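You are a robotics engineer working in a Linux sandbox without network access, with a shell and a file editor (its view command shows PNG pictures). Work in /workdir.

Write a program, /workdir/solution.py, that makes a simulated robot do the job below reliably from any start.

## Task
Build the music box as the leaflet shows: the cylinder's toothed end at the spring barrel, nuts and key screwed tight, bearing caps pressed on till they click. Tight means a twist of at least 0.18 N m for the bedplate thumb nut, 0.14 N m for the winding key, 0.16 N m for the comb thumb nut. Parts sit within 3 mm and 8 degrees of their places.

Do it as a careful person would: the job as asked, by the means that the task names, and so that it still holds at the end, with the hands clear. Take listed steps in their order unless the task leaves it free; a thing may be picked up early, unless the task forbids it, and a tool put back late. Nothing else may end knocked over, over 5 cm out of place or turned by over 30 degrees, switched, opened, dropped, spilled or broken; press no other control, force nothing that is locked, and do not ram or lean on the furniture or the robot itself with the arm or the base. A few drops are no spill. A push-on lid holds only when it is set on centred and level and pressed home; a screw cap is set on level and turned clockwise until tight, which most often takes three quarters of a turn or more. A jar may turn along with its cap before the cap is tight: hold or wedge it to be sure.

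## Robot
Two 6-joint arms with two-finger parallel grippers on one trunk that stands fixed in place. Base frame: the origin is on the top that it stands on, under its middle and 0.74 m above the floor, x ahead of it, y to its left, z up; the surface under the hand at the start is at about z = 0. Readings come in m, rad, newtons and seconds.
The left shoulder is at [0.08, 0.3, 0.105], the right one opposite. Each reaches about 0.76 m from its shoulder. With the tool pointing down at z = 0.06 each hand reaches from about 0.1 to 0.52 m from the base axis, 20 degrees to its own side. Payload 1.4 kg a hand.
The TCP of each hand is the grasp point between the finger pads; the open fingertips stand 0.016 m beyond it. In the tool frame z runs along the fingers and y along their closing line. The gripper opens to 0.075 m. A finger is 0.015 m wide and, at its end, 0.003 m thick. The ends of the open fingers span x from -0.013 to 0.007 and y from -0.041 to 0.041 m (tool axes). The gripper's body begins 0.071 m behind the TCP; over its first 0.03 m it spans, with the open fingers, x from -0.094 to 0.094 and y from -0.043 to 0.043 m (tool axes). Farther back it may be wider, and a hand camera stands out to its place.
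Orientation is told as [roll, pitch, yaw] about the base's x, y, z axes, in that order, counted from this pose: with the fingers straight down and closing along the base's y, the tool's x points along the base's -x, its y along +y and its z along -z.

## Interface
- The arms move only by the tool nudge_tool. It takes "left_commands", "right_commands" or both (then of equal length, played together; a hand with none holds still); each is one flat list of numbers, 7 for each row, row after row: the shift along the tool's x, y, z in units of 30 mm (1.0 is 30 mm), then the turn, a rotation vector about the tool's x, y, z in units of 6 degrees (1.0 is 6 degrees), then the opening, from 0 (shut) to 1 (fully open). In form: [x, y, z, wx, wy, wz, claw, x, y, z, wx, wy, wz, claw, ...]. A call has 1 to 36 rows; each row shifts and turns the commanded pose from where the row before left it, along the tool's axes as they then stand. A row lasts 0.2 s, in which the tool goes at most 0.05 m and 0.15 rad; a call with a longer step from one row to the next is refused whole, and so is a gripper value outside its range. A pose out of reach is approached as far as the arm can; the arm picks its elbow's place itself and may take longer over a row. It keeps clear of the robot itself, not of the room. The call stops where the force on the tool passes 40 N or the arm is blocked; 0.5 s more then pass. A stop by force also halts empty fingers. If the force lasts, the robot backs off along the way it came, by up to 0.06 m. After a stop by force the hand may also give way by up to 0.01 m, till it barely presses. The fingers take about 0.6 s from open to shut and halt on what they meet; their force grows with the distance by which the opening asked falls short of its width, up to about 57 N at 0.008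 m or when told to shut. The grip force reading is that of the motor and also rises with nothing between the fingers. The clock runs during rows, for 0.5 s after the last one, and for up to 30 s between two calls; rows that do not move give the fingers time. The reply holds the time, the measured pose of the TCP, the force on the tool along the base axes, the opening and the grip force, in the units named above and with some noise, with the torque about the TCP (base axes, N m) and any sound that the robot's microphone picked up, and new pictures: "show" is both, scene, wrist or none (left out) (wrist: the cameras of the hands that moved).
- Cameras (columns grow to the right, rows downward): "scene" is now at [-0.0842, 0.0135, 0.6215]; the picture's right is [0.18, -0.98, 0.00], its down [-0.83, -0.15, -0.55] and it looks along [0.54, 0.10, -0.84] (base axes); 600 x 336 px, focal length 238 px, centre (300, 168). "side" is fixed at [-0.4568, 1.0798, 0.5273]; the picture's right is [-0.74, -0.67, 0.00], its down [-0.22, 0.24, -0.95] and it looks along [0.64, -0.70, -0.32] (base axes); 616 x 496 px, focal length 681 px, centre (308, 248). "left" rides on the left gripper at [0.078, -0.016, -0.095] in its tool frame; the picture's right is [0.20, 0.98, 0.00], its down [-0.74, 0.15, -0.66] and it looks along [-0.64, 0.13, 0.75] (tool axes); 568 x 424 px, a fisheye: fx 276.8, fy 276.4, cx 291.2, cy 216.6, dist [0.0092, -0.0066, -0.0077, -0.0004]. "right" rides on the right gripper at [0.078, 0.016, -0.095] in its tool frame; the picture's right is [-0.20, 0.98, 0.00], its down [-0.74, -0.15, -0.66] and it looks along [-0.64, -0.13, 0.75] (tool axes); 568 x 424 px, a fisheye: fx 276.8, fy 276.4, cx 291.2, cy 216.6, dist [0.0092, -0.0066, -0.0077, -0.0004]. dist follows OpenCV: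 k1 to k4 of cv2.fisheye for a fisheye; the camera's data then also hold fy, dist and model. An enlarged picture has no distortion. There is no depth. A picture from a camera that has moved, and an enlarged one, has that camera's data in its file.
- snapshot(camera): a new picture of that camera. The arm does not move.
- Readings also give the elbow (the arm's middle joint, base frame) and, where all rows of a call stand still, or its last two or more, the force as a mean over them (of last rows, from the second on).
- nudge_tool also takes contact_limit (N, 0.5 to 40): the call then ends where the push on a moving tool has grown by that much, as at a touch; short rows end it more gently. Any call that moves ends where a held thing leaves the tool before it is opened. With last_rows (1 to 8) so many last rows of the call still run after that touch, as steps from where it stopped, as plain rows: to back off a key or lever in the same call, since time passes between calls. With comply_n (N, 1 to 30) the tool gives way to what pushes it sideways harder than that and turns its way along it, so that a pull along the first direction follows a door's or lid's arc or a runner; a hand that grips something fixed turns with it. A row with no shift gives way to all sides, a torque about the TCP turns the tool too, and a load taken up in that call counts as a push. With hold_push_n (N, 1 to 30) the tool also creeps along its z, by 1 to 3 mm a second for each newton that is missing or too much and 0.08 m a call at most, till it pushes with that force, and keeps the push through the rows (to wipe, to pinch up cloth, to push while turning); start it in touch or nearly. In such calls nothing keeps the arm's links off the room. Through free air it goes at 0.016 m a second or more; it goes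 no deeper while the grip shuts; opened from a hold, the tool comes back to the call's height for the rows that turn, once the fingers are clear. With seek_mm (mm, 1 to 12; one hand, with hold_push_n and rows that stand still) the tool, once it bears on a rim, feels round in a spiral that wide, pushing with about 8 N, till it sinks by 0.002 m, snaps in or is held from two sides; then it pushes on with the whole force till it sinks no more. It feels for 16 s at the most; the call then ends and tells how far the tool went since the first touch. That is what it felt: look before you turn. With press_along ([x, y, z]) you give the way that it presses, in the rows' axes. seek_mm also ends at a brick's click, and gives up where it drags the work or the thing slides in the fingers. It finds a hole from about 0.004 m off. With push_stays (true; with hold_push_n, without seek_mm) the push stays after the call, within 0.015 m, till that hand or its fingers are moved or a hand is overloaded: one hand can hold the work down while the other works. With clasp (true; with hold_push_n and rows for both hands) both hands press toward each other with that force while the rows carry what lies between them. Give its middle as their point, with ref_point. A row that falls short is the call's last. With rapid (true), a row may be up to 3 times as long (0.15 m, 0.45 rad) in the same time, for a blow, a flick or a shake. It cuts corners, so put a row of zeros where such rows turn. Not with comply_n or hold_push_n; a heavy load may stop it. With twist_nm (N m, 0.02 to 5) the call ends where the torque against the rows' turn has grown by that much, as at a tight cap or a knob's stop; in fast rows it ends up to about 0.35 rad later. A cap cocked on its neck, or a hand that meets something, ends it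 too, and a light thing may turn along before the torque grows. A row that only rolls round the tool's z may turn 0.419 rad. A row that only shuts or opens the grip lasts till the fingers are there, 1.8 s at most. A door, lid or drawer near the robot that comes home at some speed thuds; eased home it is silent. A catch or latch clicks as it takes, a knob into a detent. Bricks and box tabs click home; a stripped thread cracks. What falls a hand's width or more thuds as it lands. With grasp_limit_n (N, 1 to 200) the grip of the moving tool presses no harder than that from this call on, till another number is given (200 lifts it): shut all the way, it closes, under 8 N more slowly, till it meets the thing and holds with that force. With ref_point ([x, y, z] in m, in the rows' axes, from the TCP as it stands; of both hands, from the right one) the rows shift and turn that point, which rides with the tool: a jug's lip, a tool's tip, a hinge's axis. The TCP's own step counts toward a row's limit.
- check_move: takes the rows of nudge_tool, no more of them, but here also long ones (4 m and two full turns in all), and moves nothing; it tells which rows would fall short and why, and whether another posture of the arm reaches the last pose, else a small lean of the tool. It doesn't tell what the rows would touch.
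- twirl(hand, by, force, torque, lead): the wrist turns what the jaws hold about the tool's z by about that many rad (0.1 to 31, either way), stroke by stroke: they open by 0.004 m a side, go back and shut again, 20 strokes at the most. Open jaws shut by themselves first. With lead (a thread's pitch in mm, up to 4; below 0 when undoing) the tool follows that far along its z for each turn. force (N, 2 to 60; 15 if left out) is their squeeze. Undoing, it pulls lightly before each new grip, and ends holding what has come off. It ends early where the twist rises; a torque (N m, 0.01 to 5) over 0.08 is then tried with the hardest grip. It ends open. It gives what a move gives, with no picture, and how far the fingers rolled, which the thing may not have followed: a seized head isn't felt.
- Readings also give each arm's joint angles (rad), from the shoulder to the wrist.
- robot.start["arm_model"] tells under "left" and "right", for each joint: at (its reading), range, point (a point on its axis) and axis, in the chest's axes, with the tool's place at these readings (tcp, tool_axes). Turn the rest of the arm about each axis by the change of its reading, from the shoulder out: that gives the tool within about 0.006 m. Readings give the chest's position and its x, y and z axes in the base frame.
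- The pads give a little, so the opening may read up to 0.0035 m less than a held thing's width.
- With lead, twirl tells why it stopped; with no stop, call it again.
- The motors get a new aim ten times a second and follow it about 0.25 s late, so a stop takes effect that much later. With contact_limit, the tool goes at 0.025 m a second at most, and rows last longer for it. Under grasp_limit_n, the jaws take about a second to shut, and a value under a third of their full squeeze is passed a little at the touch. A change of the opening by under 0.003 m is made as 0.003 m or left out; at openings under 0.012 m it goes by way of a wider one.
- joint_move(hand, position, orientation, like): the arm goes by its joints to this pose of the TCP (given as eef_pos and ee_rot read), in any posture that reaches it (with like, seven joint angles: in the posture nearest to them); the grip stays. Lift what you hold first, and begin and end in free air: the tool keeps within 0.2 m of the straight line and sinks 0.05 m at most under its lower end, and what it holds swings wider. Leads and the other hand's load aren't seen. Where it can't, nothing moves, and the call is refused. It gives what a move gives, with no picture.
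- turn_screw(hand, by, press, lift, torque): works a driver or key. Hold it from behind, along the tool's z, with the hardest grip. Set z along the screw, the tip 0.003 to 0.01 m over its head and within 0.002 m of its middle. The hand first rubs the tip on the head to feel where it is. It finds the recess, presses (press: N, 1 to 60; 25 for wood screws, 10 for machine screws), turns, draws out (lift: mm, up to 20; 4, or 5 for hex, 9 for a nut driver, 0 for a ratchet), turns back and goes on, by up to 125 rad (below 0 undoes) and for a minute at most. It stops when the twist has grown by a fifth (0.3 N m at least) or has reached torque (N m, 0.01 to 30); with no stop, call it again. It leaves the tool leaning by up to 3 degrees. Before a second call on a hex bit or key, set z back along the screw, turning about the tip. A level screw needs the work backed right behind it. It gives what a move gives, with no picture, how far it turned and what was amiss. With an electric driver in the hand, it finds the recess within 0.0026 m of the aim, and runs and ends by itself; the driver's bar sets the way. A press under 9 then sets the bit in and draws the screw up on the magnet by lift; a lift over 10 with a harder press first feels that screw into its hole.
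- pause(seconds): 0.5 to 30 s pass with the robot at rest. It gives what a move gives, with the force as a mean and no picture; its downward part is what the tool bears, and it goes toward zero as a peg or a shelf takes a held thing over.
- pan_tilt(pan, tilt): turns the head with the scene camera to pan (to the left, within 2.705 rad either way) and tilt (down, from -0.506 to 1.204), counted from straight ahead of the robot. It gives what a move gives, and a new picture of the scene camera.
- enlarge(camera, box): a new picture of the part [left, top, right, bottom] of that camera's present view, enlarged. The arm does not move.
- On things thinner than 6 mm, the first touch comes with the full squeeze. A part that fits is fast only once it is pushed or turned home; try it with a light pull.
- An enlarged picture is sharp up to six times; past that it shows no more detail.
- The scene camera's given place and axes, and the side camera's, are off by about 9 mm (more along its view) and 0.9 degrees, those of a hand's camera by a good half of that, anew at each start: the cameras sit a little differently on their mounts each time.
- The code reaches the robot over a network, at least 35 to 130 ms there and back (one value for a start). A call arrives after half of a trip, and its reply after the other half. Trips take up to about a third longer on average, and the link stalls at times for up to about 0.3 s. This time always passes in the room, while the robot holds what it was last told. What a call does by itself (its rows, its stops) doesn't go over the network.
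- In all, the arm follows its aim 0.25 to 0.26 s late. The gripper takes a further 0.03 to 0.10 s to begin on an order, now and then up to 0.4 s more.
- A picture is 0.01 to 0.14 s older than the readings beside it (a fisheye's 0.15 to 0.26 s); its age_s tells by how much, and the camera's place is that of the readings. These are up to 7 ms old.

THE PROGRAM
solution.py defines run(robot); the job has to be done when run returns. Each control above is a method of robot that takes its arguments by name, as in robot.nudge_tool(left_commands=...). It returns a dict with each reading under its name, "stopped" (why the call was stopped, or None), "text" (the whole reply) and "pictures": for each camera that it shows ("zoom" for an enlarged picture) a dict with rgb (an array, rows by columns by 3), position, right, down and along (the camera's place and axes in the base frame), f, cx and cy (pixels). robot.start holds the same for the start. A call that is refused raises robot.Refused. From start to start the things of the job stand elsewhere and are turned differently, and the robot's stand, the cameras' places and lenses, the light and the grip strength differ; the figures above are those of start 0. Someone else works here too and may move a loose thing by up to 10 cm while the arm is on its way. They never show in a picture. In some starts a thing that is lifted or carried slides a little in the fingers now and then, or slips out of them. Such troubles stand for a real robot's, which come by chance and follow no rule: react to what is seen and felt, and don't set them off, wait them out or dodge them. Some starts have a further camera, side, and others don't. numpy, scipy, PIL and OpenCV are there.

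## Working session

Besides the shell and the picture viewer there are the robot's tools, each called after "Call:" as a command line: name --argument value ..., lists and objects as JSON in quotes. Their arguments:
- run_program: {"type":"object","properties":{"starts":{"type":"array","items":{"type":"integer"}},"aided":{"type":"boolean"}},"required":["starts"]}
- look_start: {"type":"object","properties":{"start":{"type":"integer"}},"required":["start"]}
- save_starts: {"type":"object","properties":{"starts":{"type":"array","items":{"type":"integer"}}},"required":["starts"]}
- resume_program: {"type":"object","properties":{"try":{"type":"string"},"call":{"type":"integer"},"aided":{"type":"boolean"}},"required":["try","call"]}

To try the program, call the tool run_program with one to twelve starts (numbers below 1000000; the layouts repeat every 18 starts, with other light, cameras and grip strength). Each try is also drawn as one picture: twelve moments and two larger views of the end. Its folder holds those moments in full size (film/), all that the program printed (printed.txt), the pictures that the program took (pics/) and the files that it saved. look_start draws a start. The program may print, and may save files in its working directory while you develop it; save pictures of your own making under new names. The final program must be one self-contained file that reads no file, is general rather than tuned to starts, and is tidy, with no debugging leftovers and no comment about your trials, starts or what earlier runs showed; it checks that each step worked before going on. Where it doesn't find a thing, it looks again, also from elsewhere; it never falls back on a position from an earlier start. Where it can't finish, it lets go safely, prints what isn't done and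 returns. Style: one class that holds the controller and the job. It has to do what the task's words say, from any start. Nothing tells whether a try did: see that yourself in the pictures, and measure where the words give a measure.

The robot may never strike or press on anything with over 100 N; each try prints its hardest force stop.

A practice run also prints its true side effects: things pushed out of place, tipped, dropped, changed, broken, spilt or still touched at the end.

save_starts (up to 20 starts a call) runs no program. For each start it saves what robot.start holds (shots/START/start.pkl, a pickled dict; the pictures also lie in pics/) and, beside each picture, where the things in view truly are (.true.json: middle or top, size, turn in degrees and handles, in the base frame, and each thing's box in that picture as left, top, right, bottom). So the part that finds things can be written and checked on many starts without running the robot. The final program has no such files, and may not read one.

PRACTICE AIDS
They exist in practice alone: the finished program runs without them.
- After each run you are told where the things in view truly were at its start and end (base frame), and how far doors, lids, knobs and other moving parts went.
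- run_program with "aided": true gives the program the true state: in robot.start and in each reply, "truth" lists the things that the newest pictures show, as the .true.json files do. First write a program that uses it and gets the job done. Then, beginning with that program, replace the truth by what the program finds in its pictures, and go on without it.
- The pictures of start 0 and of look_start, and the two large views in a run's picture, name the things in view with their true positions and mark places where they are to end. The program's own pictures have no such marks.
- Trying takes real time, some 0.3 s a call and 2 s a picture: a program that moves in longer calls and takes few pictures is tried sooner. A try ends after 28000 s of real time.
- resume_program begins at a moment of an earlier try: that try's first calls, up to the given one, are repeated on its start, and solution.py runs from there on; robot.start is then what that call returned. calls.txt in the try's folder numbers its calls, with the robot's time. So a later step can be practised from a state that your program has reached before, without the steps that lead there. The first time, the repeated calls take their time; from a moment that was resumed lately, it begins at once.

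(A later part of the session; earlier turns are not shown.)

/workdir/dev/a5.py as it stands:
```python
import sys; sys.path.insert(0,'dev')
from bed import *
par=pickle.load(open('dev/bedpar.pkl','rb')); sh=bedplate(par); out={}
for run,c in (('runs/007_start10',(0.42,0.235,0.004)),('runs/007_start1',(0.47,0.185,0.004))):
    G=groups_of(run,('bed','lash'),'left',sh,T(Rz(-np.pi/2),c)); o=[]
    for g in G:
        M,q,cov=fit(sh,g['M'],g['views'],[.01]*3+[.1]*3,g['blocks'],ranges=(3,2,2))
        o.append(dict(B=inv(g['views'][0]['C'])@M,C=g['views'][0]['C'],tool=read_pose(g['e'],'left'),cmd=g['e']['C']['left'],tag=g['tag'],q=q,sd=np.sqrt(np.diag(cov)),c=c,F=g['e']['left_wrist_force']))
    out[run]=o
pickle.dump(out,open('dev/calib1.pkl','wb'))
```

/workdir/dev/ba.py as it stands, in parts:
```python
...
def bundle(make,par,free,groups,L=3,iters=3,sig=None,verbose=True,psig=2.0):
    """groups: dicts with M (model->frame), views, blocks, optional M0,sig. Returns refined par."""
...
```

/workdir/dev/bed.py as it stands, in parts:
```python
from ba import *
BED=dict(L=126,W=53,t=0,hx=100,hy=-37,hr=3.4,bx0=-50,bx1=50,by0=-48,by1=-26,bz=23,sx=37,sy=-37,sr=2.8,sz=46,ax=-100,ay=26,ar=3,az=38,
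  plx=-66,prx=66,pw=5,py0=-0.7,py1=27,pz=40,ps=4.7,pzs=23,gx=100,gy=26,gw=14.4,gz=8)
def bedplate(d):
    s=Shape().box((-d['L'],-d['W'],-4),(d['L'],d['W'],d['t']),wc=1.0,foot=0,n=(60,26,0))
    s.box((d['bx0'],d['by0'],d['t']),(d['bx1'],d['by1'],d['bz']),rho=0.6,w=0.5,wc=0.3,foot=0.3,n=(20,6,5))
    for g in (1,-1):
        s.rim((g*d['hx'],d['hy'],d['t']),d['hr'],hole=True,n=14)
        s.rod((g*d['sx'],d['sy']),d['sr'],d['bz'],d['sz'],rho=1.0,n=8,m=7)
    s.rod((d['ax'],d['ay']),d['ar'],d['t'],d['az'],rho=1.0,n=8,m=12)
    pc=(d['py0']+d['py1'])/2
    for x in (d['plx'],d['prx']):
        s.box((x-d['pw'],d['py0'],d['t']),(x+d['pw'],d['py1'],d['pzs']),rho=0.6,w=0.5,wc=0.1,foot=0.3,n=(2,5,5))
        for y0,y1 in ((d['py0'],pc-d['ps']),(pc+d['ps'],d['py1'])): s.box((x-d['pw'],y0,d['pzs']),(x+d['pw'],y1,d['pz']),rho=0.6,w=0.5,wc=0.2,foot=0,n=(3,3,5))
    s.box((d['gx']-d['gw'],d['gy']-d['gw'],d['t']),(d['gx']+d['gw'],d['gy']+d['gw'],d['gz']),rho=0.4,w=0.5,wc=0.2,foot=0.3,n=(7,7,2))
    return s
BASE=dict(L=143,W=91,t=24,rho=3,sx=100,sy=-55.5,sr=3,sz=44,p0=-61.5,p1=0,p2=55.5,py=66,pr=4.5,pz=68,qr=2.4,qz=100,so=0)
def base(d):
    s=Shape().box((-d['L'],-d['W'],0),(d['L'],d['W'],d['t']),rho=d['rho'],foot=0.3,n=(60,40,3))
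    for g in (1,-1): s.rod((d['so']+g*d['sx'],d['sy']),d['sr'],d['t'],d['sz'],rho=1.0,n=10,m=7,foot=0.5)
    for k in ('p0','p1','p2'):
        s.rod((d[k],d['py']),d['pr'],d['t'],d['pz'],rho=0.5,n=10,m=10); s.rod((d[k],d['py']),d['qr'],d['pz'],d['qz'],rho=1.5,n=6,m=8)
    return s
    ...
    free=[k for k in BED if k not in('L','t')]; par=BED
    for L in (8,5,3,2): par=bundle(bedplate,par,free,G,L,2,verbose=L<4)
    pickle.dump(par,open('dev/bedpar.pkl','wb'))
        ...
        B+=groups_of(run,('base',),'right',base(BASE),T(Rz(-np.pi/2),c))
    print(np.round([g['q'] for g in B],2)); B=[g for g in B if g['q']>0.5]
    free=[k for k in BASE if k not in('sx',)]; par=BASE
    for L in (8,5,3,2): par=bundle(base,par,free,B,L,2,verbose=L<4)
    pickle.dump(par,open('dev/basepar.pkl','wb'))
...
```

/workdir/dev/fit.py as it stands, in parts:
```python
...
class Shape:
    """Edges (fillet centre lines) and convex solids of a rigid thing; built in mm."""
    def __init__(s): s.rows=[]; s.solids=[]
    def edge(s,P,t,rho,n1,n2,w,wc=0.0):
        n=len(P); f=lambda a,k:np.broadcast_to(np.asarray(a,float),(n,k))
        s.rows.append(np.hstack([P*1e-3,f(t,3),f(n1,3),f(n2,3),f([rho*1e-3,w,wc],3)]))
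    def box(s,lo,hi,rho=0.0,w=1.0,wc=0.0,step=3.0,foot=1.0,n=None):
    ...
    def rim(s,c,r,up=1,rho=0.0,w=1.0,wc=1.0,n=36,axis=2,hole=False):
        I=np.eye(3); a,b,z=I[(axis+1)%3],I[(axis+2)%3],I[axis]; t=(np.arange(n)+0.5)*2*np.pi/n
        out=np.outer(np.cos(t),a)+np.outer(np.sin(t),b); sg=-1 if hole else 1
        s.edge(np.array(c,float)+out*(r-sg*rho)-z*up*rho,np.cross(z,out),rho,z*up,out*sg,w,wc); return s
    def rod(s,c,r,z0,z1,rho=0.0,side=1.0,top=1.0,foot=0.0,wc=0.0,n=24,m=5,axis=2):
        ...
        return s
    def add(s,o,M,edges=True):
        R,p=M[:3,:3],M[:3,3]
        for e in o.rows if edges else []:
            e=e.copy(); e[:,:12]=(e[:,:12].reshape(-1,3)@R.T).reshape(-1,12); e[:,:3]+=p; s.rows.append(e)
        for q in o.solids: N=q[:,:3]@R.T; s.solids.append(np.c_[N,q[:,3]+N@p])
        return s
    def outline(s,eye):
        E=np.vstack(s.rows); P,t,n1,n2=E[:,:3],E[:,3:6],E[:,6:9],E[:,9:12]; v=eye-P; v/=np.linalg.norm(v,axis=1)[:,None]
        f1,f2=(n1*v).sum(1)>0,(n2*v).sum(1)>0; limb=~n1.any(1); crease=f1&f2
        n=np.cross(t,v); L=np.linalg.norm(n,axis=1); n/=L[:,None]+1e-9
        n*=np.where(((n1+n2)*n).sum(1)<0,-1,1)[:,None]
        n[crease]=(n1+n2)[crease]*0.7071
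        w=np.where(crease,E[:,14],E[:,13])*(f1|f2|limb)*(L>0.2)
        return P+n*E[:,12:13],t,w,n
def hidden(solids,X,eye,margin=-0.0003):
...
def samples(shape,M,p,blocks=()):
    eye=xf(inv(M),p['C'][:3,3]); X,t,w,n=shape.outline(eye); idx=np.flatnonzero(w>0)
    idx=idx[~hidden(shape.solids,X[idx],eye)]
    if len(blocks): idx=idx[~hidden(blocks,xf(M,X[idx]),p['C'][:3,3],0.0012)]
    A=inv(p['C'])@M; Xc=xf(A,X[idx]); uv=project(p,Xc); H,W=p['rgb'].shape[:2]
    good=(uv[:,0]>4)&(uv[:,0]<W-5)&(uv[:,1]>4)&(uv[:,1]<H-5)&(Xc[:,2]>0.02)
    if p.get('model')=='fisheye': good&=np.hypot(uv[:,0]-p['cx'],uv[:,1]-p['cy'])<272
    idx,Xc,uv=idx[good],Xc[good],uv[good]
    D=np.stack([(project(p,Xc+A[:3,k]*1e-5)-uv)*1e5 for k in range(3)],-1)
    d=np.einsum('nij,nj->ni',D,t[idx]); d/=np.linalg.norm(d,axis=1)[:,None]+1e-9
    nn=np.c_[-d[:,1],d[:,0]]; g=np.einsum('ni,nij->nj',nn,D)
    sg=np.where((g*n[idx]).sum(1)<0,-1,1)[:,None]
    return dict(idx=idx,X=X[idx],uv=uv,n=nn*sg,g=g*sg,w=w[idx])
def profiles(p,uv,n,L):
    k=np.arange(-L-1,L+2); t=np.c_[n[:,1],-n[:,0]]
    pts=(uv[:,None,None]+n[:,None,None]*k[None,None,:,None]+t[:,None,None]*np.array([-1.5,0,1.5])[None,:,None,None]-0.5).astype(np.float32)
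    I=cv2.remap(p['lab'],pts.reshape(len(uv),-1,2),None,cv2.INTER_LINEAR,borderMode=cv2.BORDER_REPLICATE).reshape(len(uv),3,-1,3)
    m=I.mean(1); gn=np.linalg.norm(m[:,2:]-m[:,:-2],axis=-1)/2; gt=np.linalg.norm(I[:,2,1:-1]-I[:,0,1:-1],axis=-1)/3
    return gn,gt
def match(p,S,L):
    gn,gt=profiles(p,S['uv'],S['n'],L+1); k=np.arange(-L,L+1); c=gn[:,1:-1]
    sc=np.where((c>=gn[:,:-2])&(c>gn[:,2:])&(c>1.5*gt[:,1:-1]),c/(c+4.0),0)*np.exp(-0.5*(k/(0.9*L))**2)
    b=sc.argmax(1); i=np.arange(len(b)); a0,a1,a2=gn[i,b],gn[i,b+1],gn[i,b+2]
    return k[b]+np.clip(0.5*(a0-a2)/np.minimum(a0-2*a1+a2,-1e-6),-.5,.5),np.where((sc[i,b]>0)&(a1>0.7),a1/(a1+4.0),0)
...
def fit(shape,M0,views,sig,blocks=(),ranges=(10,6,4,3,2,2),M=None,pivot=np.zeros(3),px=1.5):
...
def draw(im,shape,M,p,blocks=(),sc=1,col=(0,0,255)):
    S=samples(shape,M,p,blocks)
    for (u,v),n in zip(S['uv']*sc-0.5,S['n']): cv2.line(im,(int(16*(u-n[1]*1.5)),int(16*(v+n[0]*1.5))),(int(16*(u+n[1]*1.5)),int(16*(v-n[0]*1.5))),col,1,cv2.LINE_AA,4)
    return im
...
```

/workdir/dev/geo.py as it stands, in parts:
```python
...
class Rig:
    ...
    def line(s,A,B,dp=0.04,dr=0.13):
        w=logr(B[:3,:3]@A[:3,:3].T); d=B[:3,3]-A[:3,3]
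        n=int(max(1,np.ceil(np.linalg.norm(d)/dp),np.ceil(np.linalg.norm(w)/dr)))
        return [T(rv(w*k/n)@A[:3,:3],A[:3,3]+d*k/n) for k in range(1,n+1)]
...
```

```bash
cd /workdir; python3 - <<'E'
s=open('dev/fit.py').read()
s=s.replace("def __init__(s): s.rows=[]; s.solids=[]","def __init__(s): s.rows=[]; s.solids=[]; s.luma=1.0")
s=s.replace("f([rho*1e-3,w,wc],3)","f([rho*1e-3,w,wc,s.luma],4)")
s=s.replace("return P+n*E[:,12:13],t,w,n","return P+n*E[:,12:13],t,w,n,E[:,15]")
s=s.replace("X,t,w,n=shape.outline(eye)","X,t,w,n,lu=shape.outline(eye)").replace("g=g*sg,w=w[idx])","g=g*sg,w=w[idx],luma=lu[idx])")
s=s.replace("def profiles(p,uv,n,L):","def profiles(p,uv,n,L,luma):").replace("    m=I.mean(1);","    I[...,0]*=luma[:,None,None]\n    m=I.mean(1);").replace("profiles(p,S['uv'],S['n'],L+1)","profiles(p,S['uv'],S['n'],L+1,S['luma'])")
s=s.replace("cv2.line(im,(int(16*(u-n[1]*1.5)),int(16*(v+n[0]*1.5))),(int(16*(u+n[1]*1.5)),int(16*(v-n[0]*1.5)))","cv2.line(im,(int(16*(u-n[1]*1.2*sc)),int(16*(v+n[0]*1.2*sc))),(int(16*(u+n[1]*1.2*sc)),int(16*(v-n[0]*1.2*sc)))")
s=s.replace("    def add(s,o,M","""    def stud(s,c,r,z0,z1,tip=1.8,m=8):
        s.luma=0.1; s.rod(c,r,z0,z1-1.2,top=0,m=m); s.rim((c[0],c[1],z1),tip+0.5,1,0.5,1.0,0.0,10); s.luma=1.0; return s
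    def add(s,o,M""")
open('dev/fit.py','w').write(s)
s=open('dev/bed.py').read()
s=s.replace("s.rod((g*d['sx'],d['sy']),d['sr'],d['bz'],d['sz'],rho=1.0,n=8,m=7)","s.stud((g*d['sx'],d['sy']),d['sr'],d['bz'],d['sz'])")
s=s.replace("s.rod((d['ax'],d['ay']),d['ar'],d['t'],d['az'],rho=1.0,n=8,m=12)","s.stud((d['ax'],d['ay']),d['ar'],24,d['az'],m=5).rod((d['ax'],d['ay']),d['ar2'],0,24,side=0.5,top=0)")
s=s.replace("ar=3,az=38","ar=2.9,ar2=3,az=35").replace("gw=14.4","gw=14.2")
s=s.replace("s.rod((d['so']+g*d['sx'],d['sy']),d['sr'],d['t'],d['sz'],rho=1.0,n=10,m=7,foot=0.5)","s.stud((d['so']+g*d['sx'],d['sy']),d['sr'],d['t'],d['sz']).rim((d['so']+g*d['sx'],d['sy'],d['t']),d['sr'],-1,0,1,0,10)")
s=s.replace("BASE=dict(L=143,W=91,t=24,rho=3,sx=100,sy=-55.5,sr=3,sz=44,p0=-61.5,p1=0,p2=55.5,py=66,pr=4.5,pz=68,qr=2.4,qz=100,so=0)","BASE=dict(L=144,W=92,t=23,rho=4,sx=100,sy=-56,sr=2.8,sz=42,p0=-61.5,p1=0,p2=56,py=68,pr=5.6,pz=67,qr=2.4,qz=96,so=0)")
s=s.replace("s.rod((d[k],d['py']),d['pr'],d['t'],d['pz'],rho=0.5,n=10,m=10);","s.rod((d[k],d['py']),d['pr'],d['t'],d['pz'],rho=1.0,n=12,m=10,foot=0.5);")
s=s.replace("007_","008_").replace("for L in (8,5,3,2): par=bundle(bedplate","for L in (14,8,5,3): par=bundle(bedplate").replace("for L in (8,5,3,2): par=bundle(base","for L in (16,12,8,5,3): par=bundle(base").replace("if g['q']>0.5","if g['q']>0.45").replace("r=50","r=66").replace("sc=4","sc=3")
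open('dev/bed.py','w').write(s)
E
time python3 dev/bed.py; sed -i 's/007_/008_/g' dev/a5.py; python3 dev/a5.py; sed -i 's/r\[:30\]/r[:42]/; s/r\[30:\]/r[42:]/' dev/a6.py;  python3 dev/a6.py
```

```text
[0.9  0.87 0.87 0.83 0.91 0.87 0.87 0.85 0.84 0.83 0.89 0.93 0.82 0.8
 0.91 0.82 0.92 0.84 0.85 0.85 0.83 0.92 0.9  0.83 0.92 0.94 0.91 0.89
 0.9  0.85 0.84 0.89 0.88 0.84 0.87 0.88 0.87 0.83 0.86 0.83 0.9  0.8
 0.86 0.85 0.84 0.89 0.85 0.83 0.85 0.86 0.83 0.81 0.85 0.81 0.91 0.8
 0.82 0.84 0.83 0.88 0.89 0.8  0.91 0.89 0.81 0.83 0.91 0.91 0.81 0.83
 0.8  0.9  0.9  0.84 0.87 0.87 0.85 0.89 0.83 0.84 0.85 0.86 0.86 0.89]
mad 0.21 W=52.98(0.04) hx=99.93(0.04) hy=-36.83(0.05) hr=3.34(0.03) bx0=-49.90(0.08) bx1=49.96(0.06) by0=-48.01(0.08) by1=-25.88(0.07) bz=22.73(0.08) sx=36.98(0.03) sy=-36.91(0.07) sr=2.55(0.01) sz=46.30(0.09) ax=-101.04(0.05) ay=27.16(0.07) ar=3.04(0.02) ar2=3.49(0.04) az=37.09(0.09) plx=-65.95(0.04) prx=65.97(0.05) pw=4.86(0.02) py0=-0.75(0.07) py1=27.04(0.08) pz=39.87(0.06) ps=4.77(0.04) pzs=20.41(0.16) gx=99.59(0.07) gy=25.83(0.08) gw=13.19(0.05) gz=7.66(0.10)
[0.31 0.81 0.82 0.47 0.84 0.76 0.41 0.8  0.21 0.62 0.69 0.43 0.71 0.91
 0.78 0.51 0.78 0.84 0.61 0.54 0.66 0.89 0.84 0.64 0.3  0.87 0.86 0.86
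 0.88 0.74 0.84 0.82 0.86 0.61 0.49 0.9  0.85 0.79 0.48 0.56 0.73 0.85
 0.53 0.77 0.47 0.41 0.83 0.89 0.45 0.52 0.51 0.58 0.64 0.63 0.77 0.91
 0.69 0.72 0.85 0.9  0.61 0.84 0.57 0.92 0.35 0.78]
mad 0.28 L=145.49(0.38) W=92.98(0.97) t=21.05(0.86) rho=4.03(1.51) sy=-56.67(0.97) sr=3.17(0.03) sz=40.57(0.87) p0=-61.27(0.30) p1=0.76(0.28) p2=56.66(0.28) py=67.42(0.96) pr=5.86(0.02) pz=66.17(0.86) qr=2.47(0.01) qz=95.02(0.87) so=0.65(0.28)
runs/008_start10 sd [0.2 0.4 0.4 5.5 3.8 3.5] mount var [0.4 0.5 0.2]
none rms [ 2.1  5.4  4.4 40.1 23.1 12.3] lash part [0.3 0.9 0.5 1.4 1.3 1.8]
   bed [ 6.5 -2.4  4.7  0.8] mount [  5.2   7.6  -4.3  55.  -17.2  61.1] off [0. 0. 0. 0. 0. 0.] flex [0. 0. 0. 0. 0. 0.] lash [0. 0. 0. 0. 0. 0.]
off rms [0.5 1.  0.7 5.3 2.9 3.7] lash part [0.3 0.8 0.5 1.3 1.3 1.7]
   bed [-16.1   0.2  -2.2   0.2] mount [  2.5   0.  -11.1   1.4   2.4   1.7] off [ -6.7  -3.5  18.   50.5   1.4 -54.7] flex [0. 0. 0. 0. 0. 0.] lash [0. 0. 0. 0. 0. 0.]
flex rms [0.4 0.9 0.7 5.3 2.5 3.7] lash part [0.3 0.8 0.5 1.3 1.4 1.7]
   bed [-16.    0.2  -2.1   0.2] mount [ 2.5 -1.  -9.9  1.6  2.6  1.9] off [ -6.6  -7.5   6.3  53.7   1.2 -54.7] flex [-0.   0.4  1.2  7.3 -0.1 22.4] lash [0. 0. 0. 0. 0. 0.]
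flex+lash rms [0.4 0.5 0.5 5.2 2.6 1.8] lash part [0.2 0.5 0.1 0.6 0.6 1.4]
   bed [-15.2   0.1  -1.6   0.4] mount [  2.6  -0.5 -10.5   2.3   2.8   1.9] off [ -5.6  -5.1  -1.7  52.9   2.  -53.7] flex [ 0.   0.6  2.3  3.7 -2.6 -4.2] lash [-3.5 -1.4 -0.3 -0.2 -2.  -1.8]
runs/008_start1 sd [0.2 0.4 0.4 5.8 4.  3.5] mount var [0.5 0.4 0.2]
none rms [ 2.1  4.4  4.1 34.2 29.2 12.1] lash part [0.4 0.9 0.6 1.5 1.  1.9]
   bed [ 6.  -7.5 -0.4  2.8] mount [-6.8  4.8 -1.  41.  24.  36.1] off [0. 0. 0. 0. 0. 0.] flex [0. 0. 0. 0. 0. 0.] lash [0. 0. 0. 0. 0. 0.]
off rms [0.6 1.1 0.8 3.5 2.5 3.4] lash part [0.3 0.7 0.5 1.3 0.9 1.8]
   bed [-14.1   0.2  -1.6   0.9] mount [-1.1 -1.5 -5.6 -0.6  4.2  4.8] off [-4.1 -2.1 10.8 53.1 11.8 -3.9] flex [0. 0. 0. 0. 0. 0.] lash [0. 0. 0. 0. 0. 0.]
flex rms [0.6 1.1 0.8 3.4 2.3 3.3] lash part [0.3 0.8 0.5 1.3 0.9 1.8]
   bed [-14.    0.2  -2.    0.6] mount [-1.1 -2.7 -4.4 -0.5  4.3  5. ] off [ -4.   -6.4 -13.9  57.   11.7  -4.4] flex [-0.   0.4  3.6  3.1  5.7 41.8] lash [0. 0. 0. 0. 0. 0.]
flex+lash rms [0.5 0.6 0.6 3.2 2.3 2.1] lash part [0.2 0.5 0.2 0.9 0.7 1.4]
   bed [-13.    0.2  -2.2   0.9] mount [-1.1 -2.3 -5.1 -0.2  4.3  4.9] off [ -3.   -3.2 -22.5  56.7  12.2  -4.9] flex [ 0.   0.7  4.4  0.9 -0.8 23.6] lash [-3.2 -1.7 -0.3  0.  -1.8 -2.1]
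real	0m39.467s
user	0m38.271s
sys	0m1.715s
```

View /workdir/dev/m1.png

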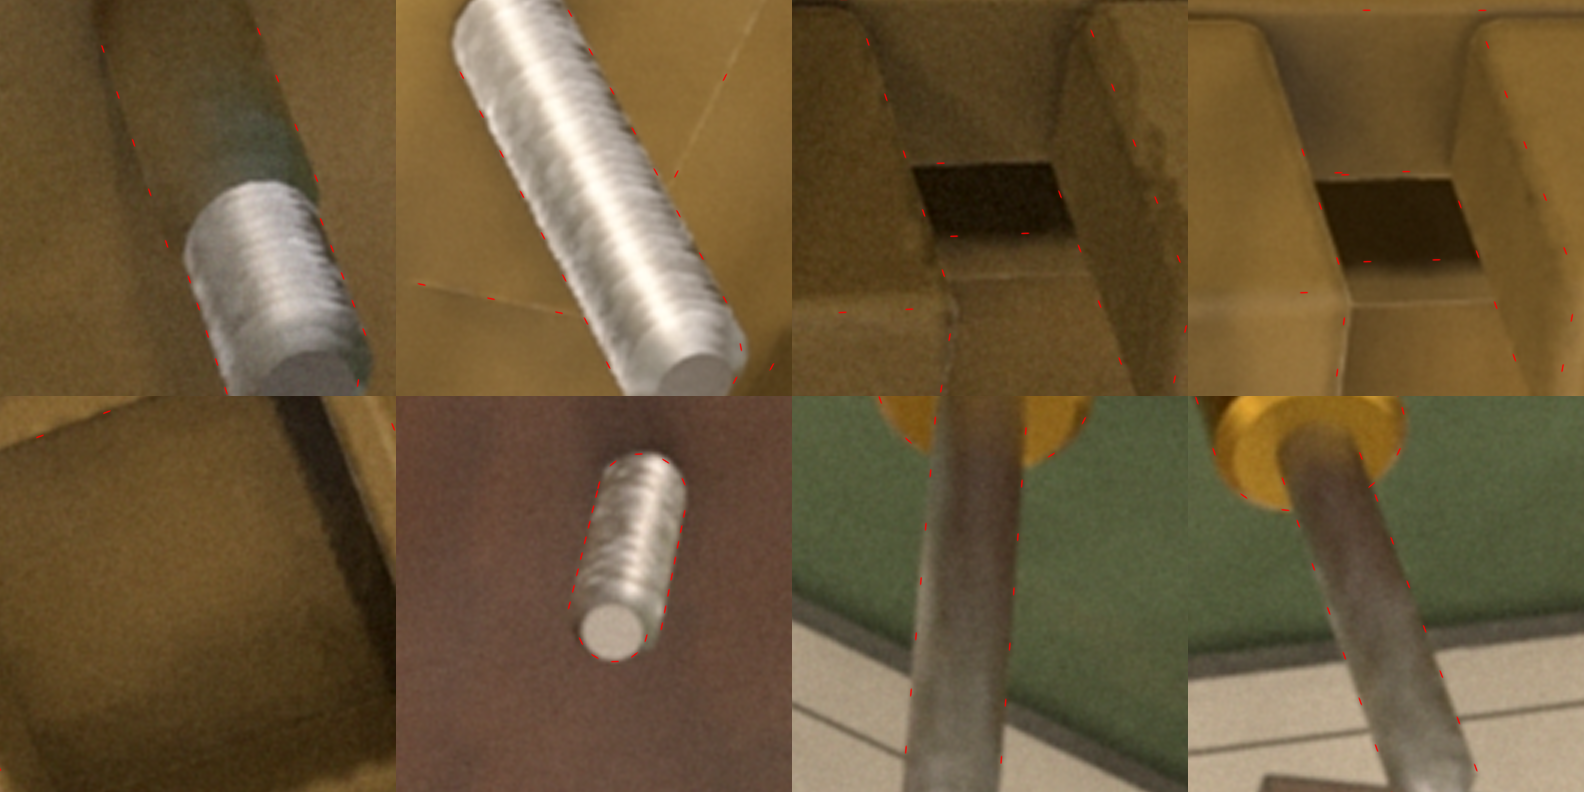

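```bash
cd /workdir; ls; ls dev runs shots; wc -l dev/*.py solution.py
```

```text
dev
pics
runs
shots
solution.py
start0
dev:
__pycache__
a1.py
a2.py
a3.py
a4.py
a5.py
a6.py
a7.py
ba.py
basepar.pkl
bed.py
bedpar.pkl
calib1.pkl
fit.py
geo.py
kin.py
m1.png
m2.png
m3.png
mont.py
plot.py
stats.py
ws.py

runs:
002_start0
003_start10
004_start0
004_start1
005_start0
005_start1
006_start10
007_start1
007_start10
008_start1
008_start10

shots:
0
1
10
11
12
13
14
15
16
17
2
3
4
5
6
7
8
9
   10 dev/a1.py
   17 dev/a2.py
   11 dev/a3.py
   14 dev/a4.py
   10 dev/a5.py
   26 dev/a6.py
   11 dev/a7.py
   39 dev/ba.py
   60 dev/bed.py
  130 dev/fit.py
  133 dev/geo.py
   45 dev/kin.py
   14 dev/mont.py
   18 dev/plot.py
   16 dev/stats.py
   18 dev/ws.py
   31 solution.py
  603 total
```

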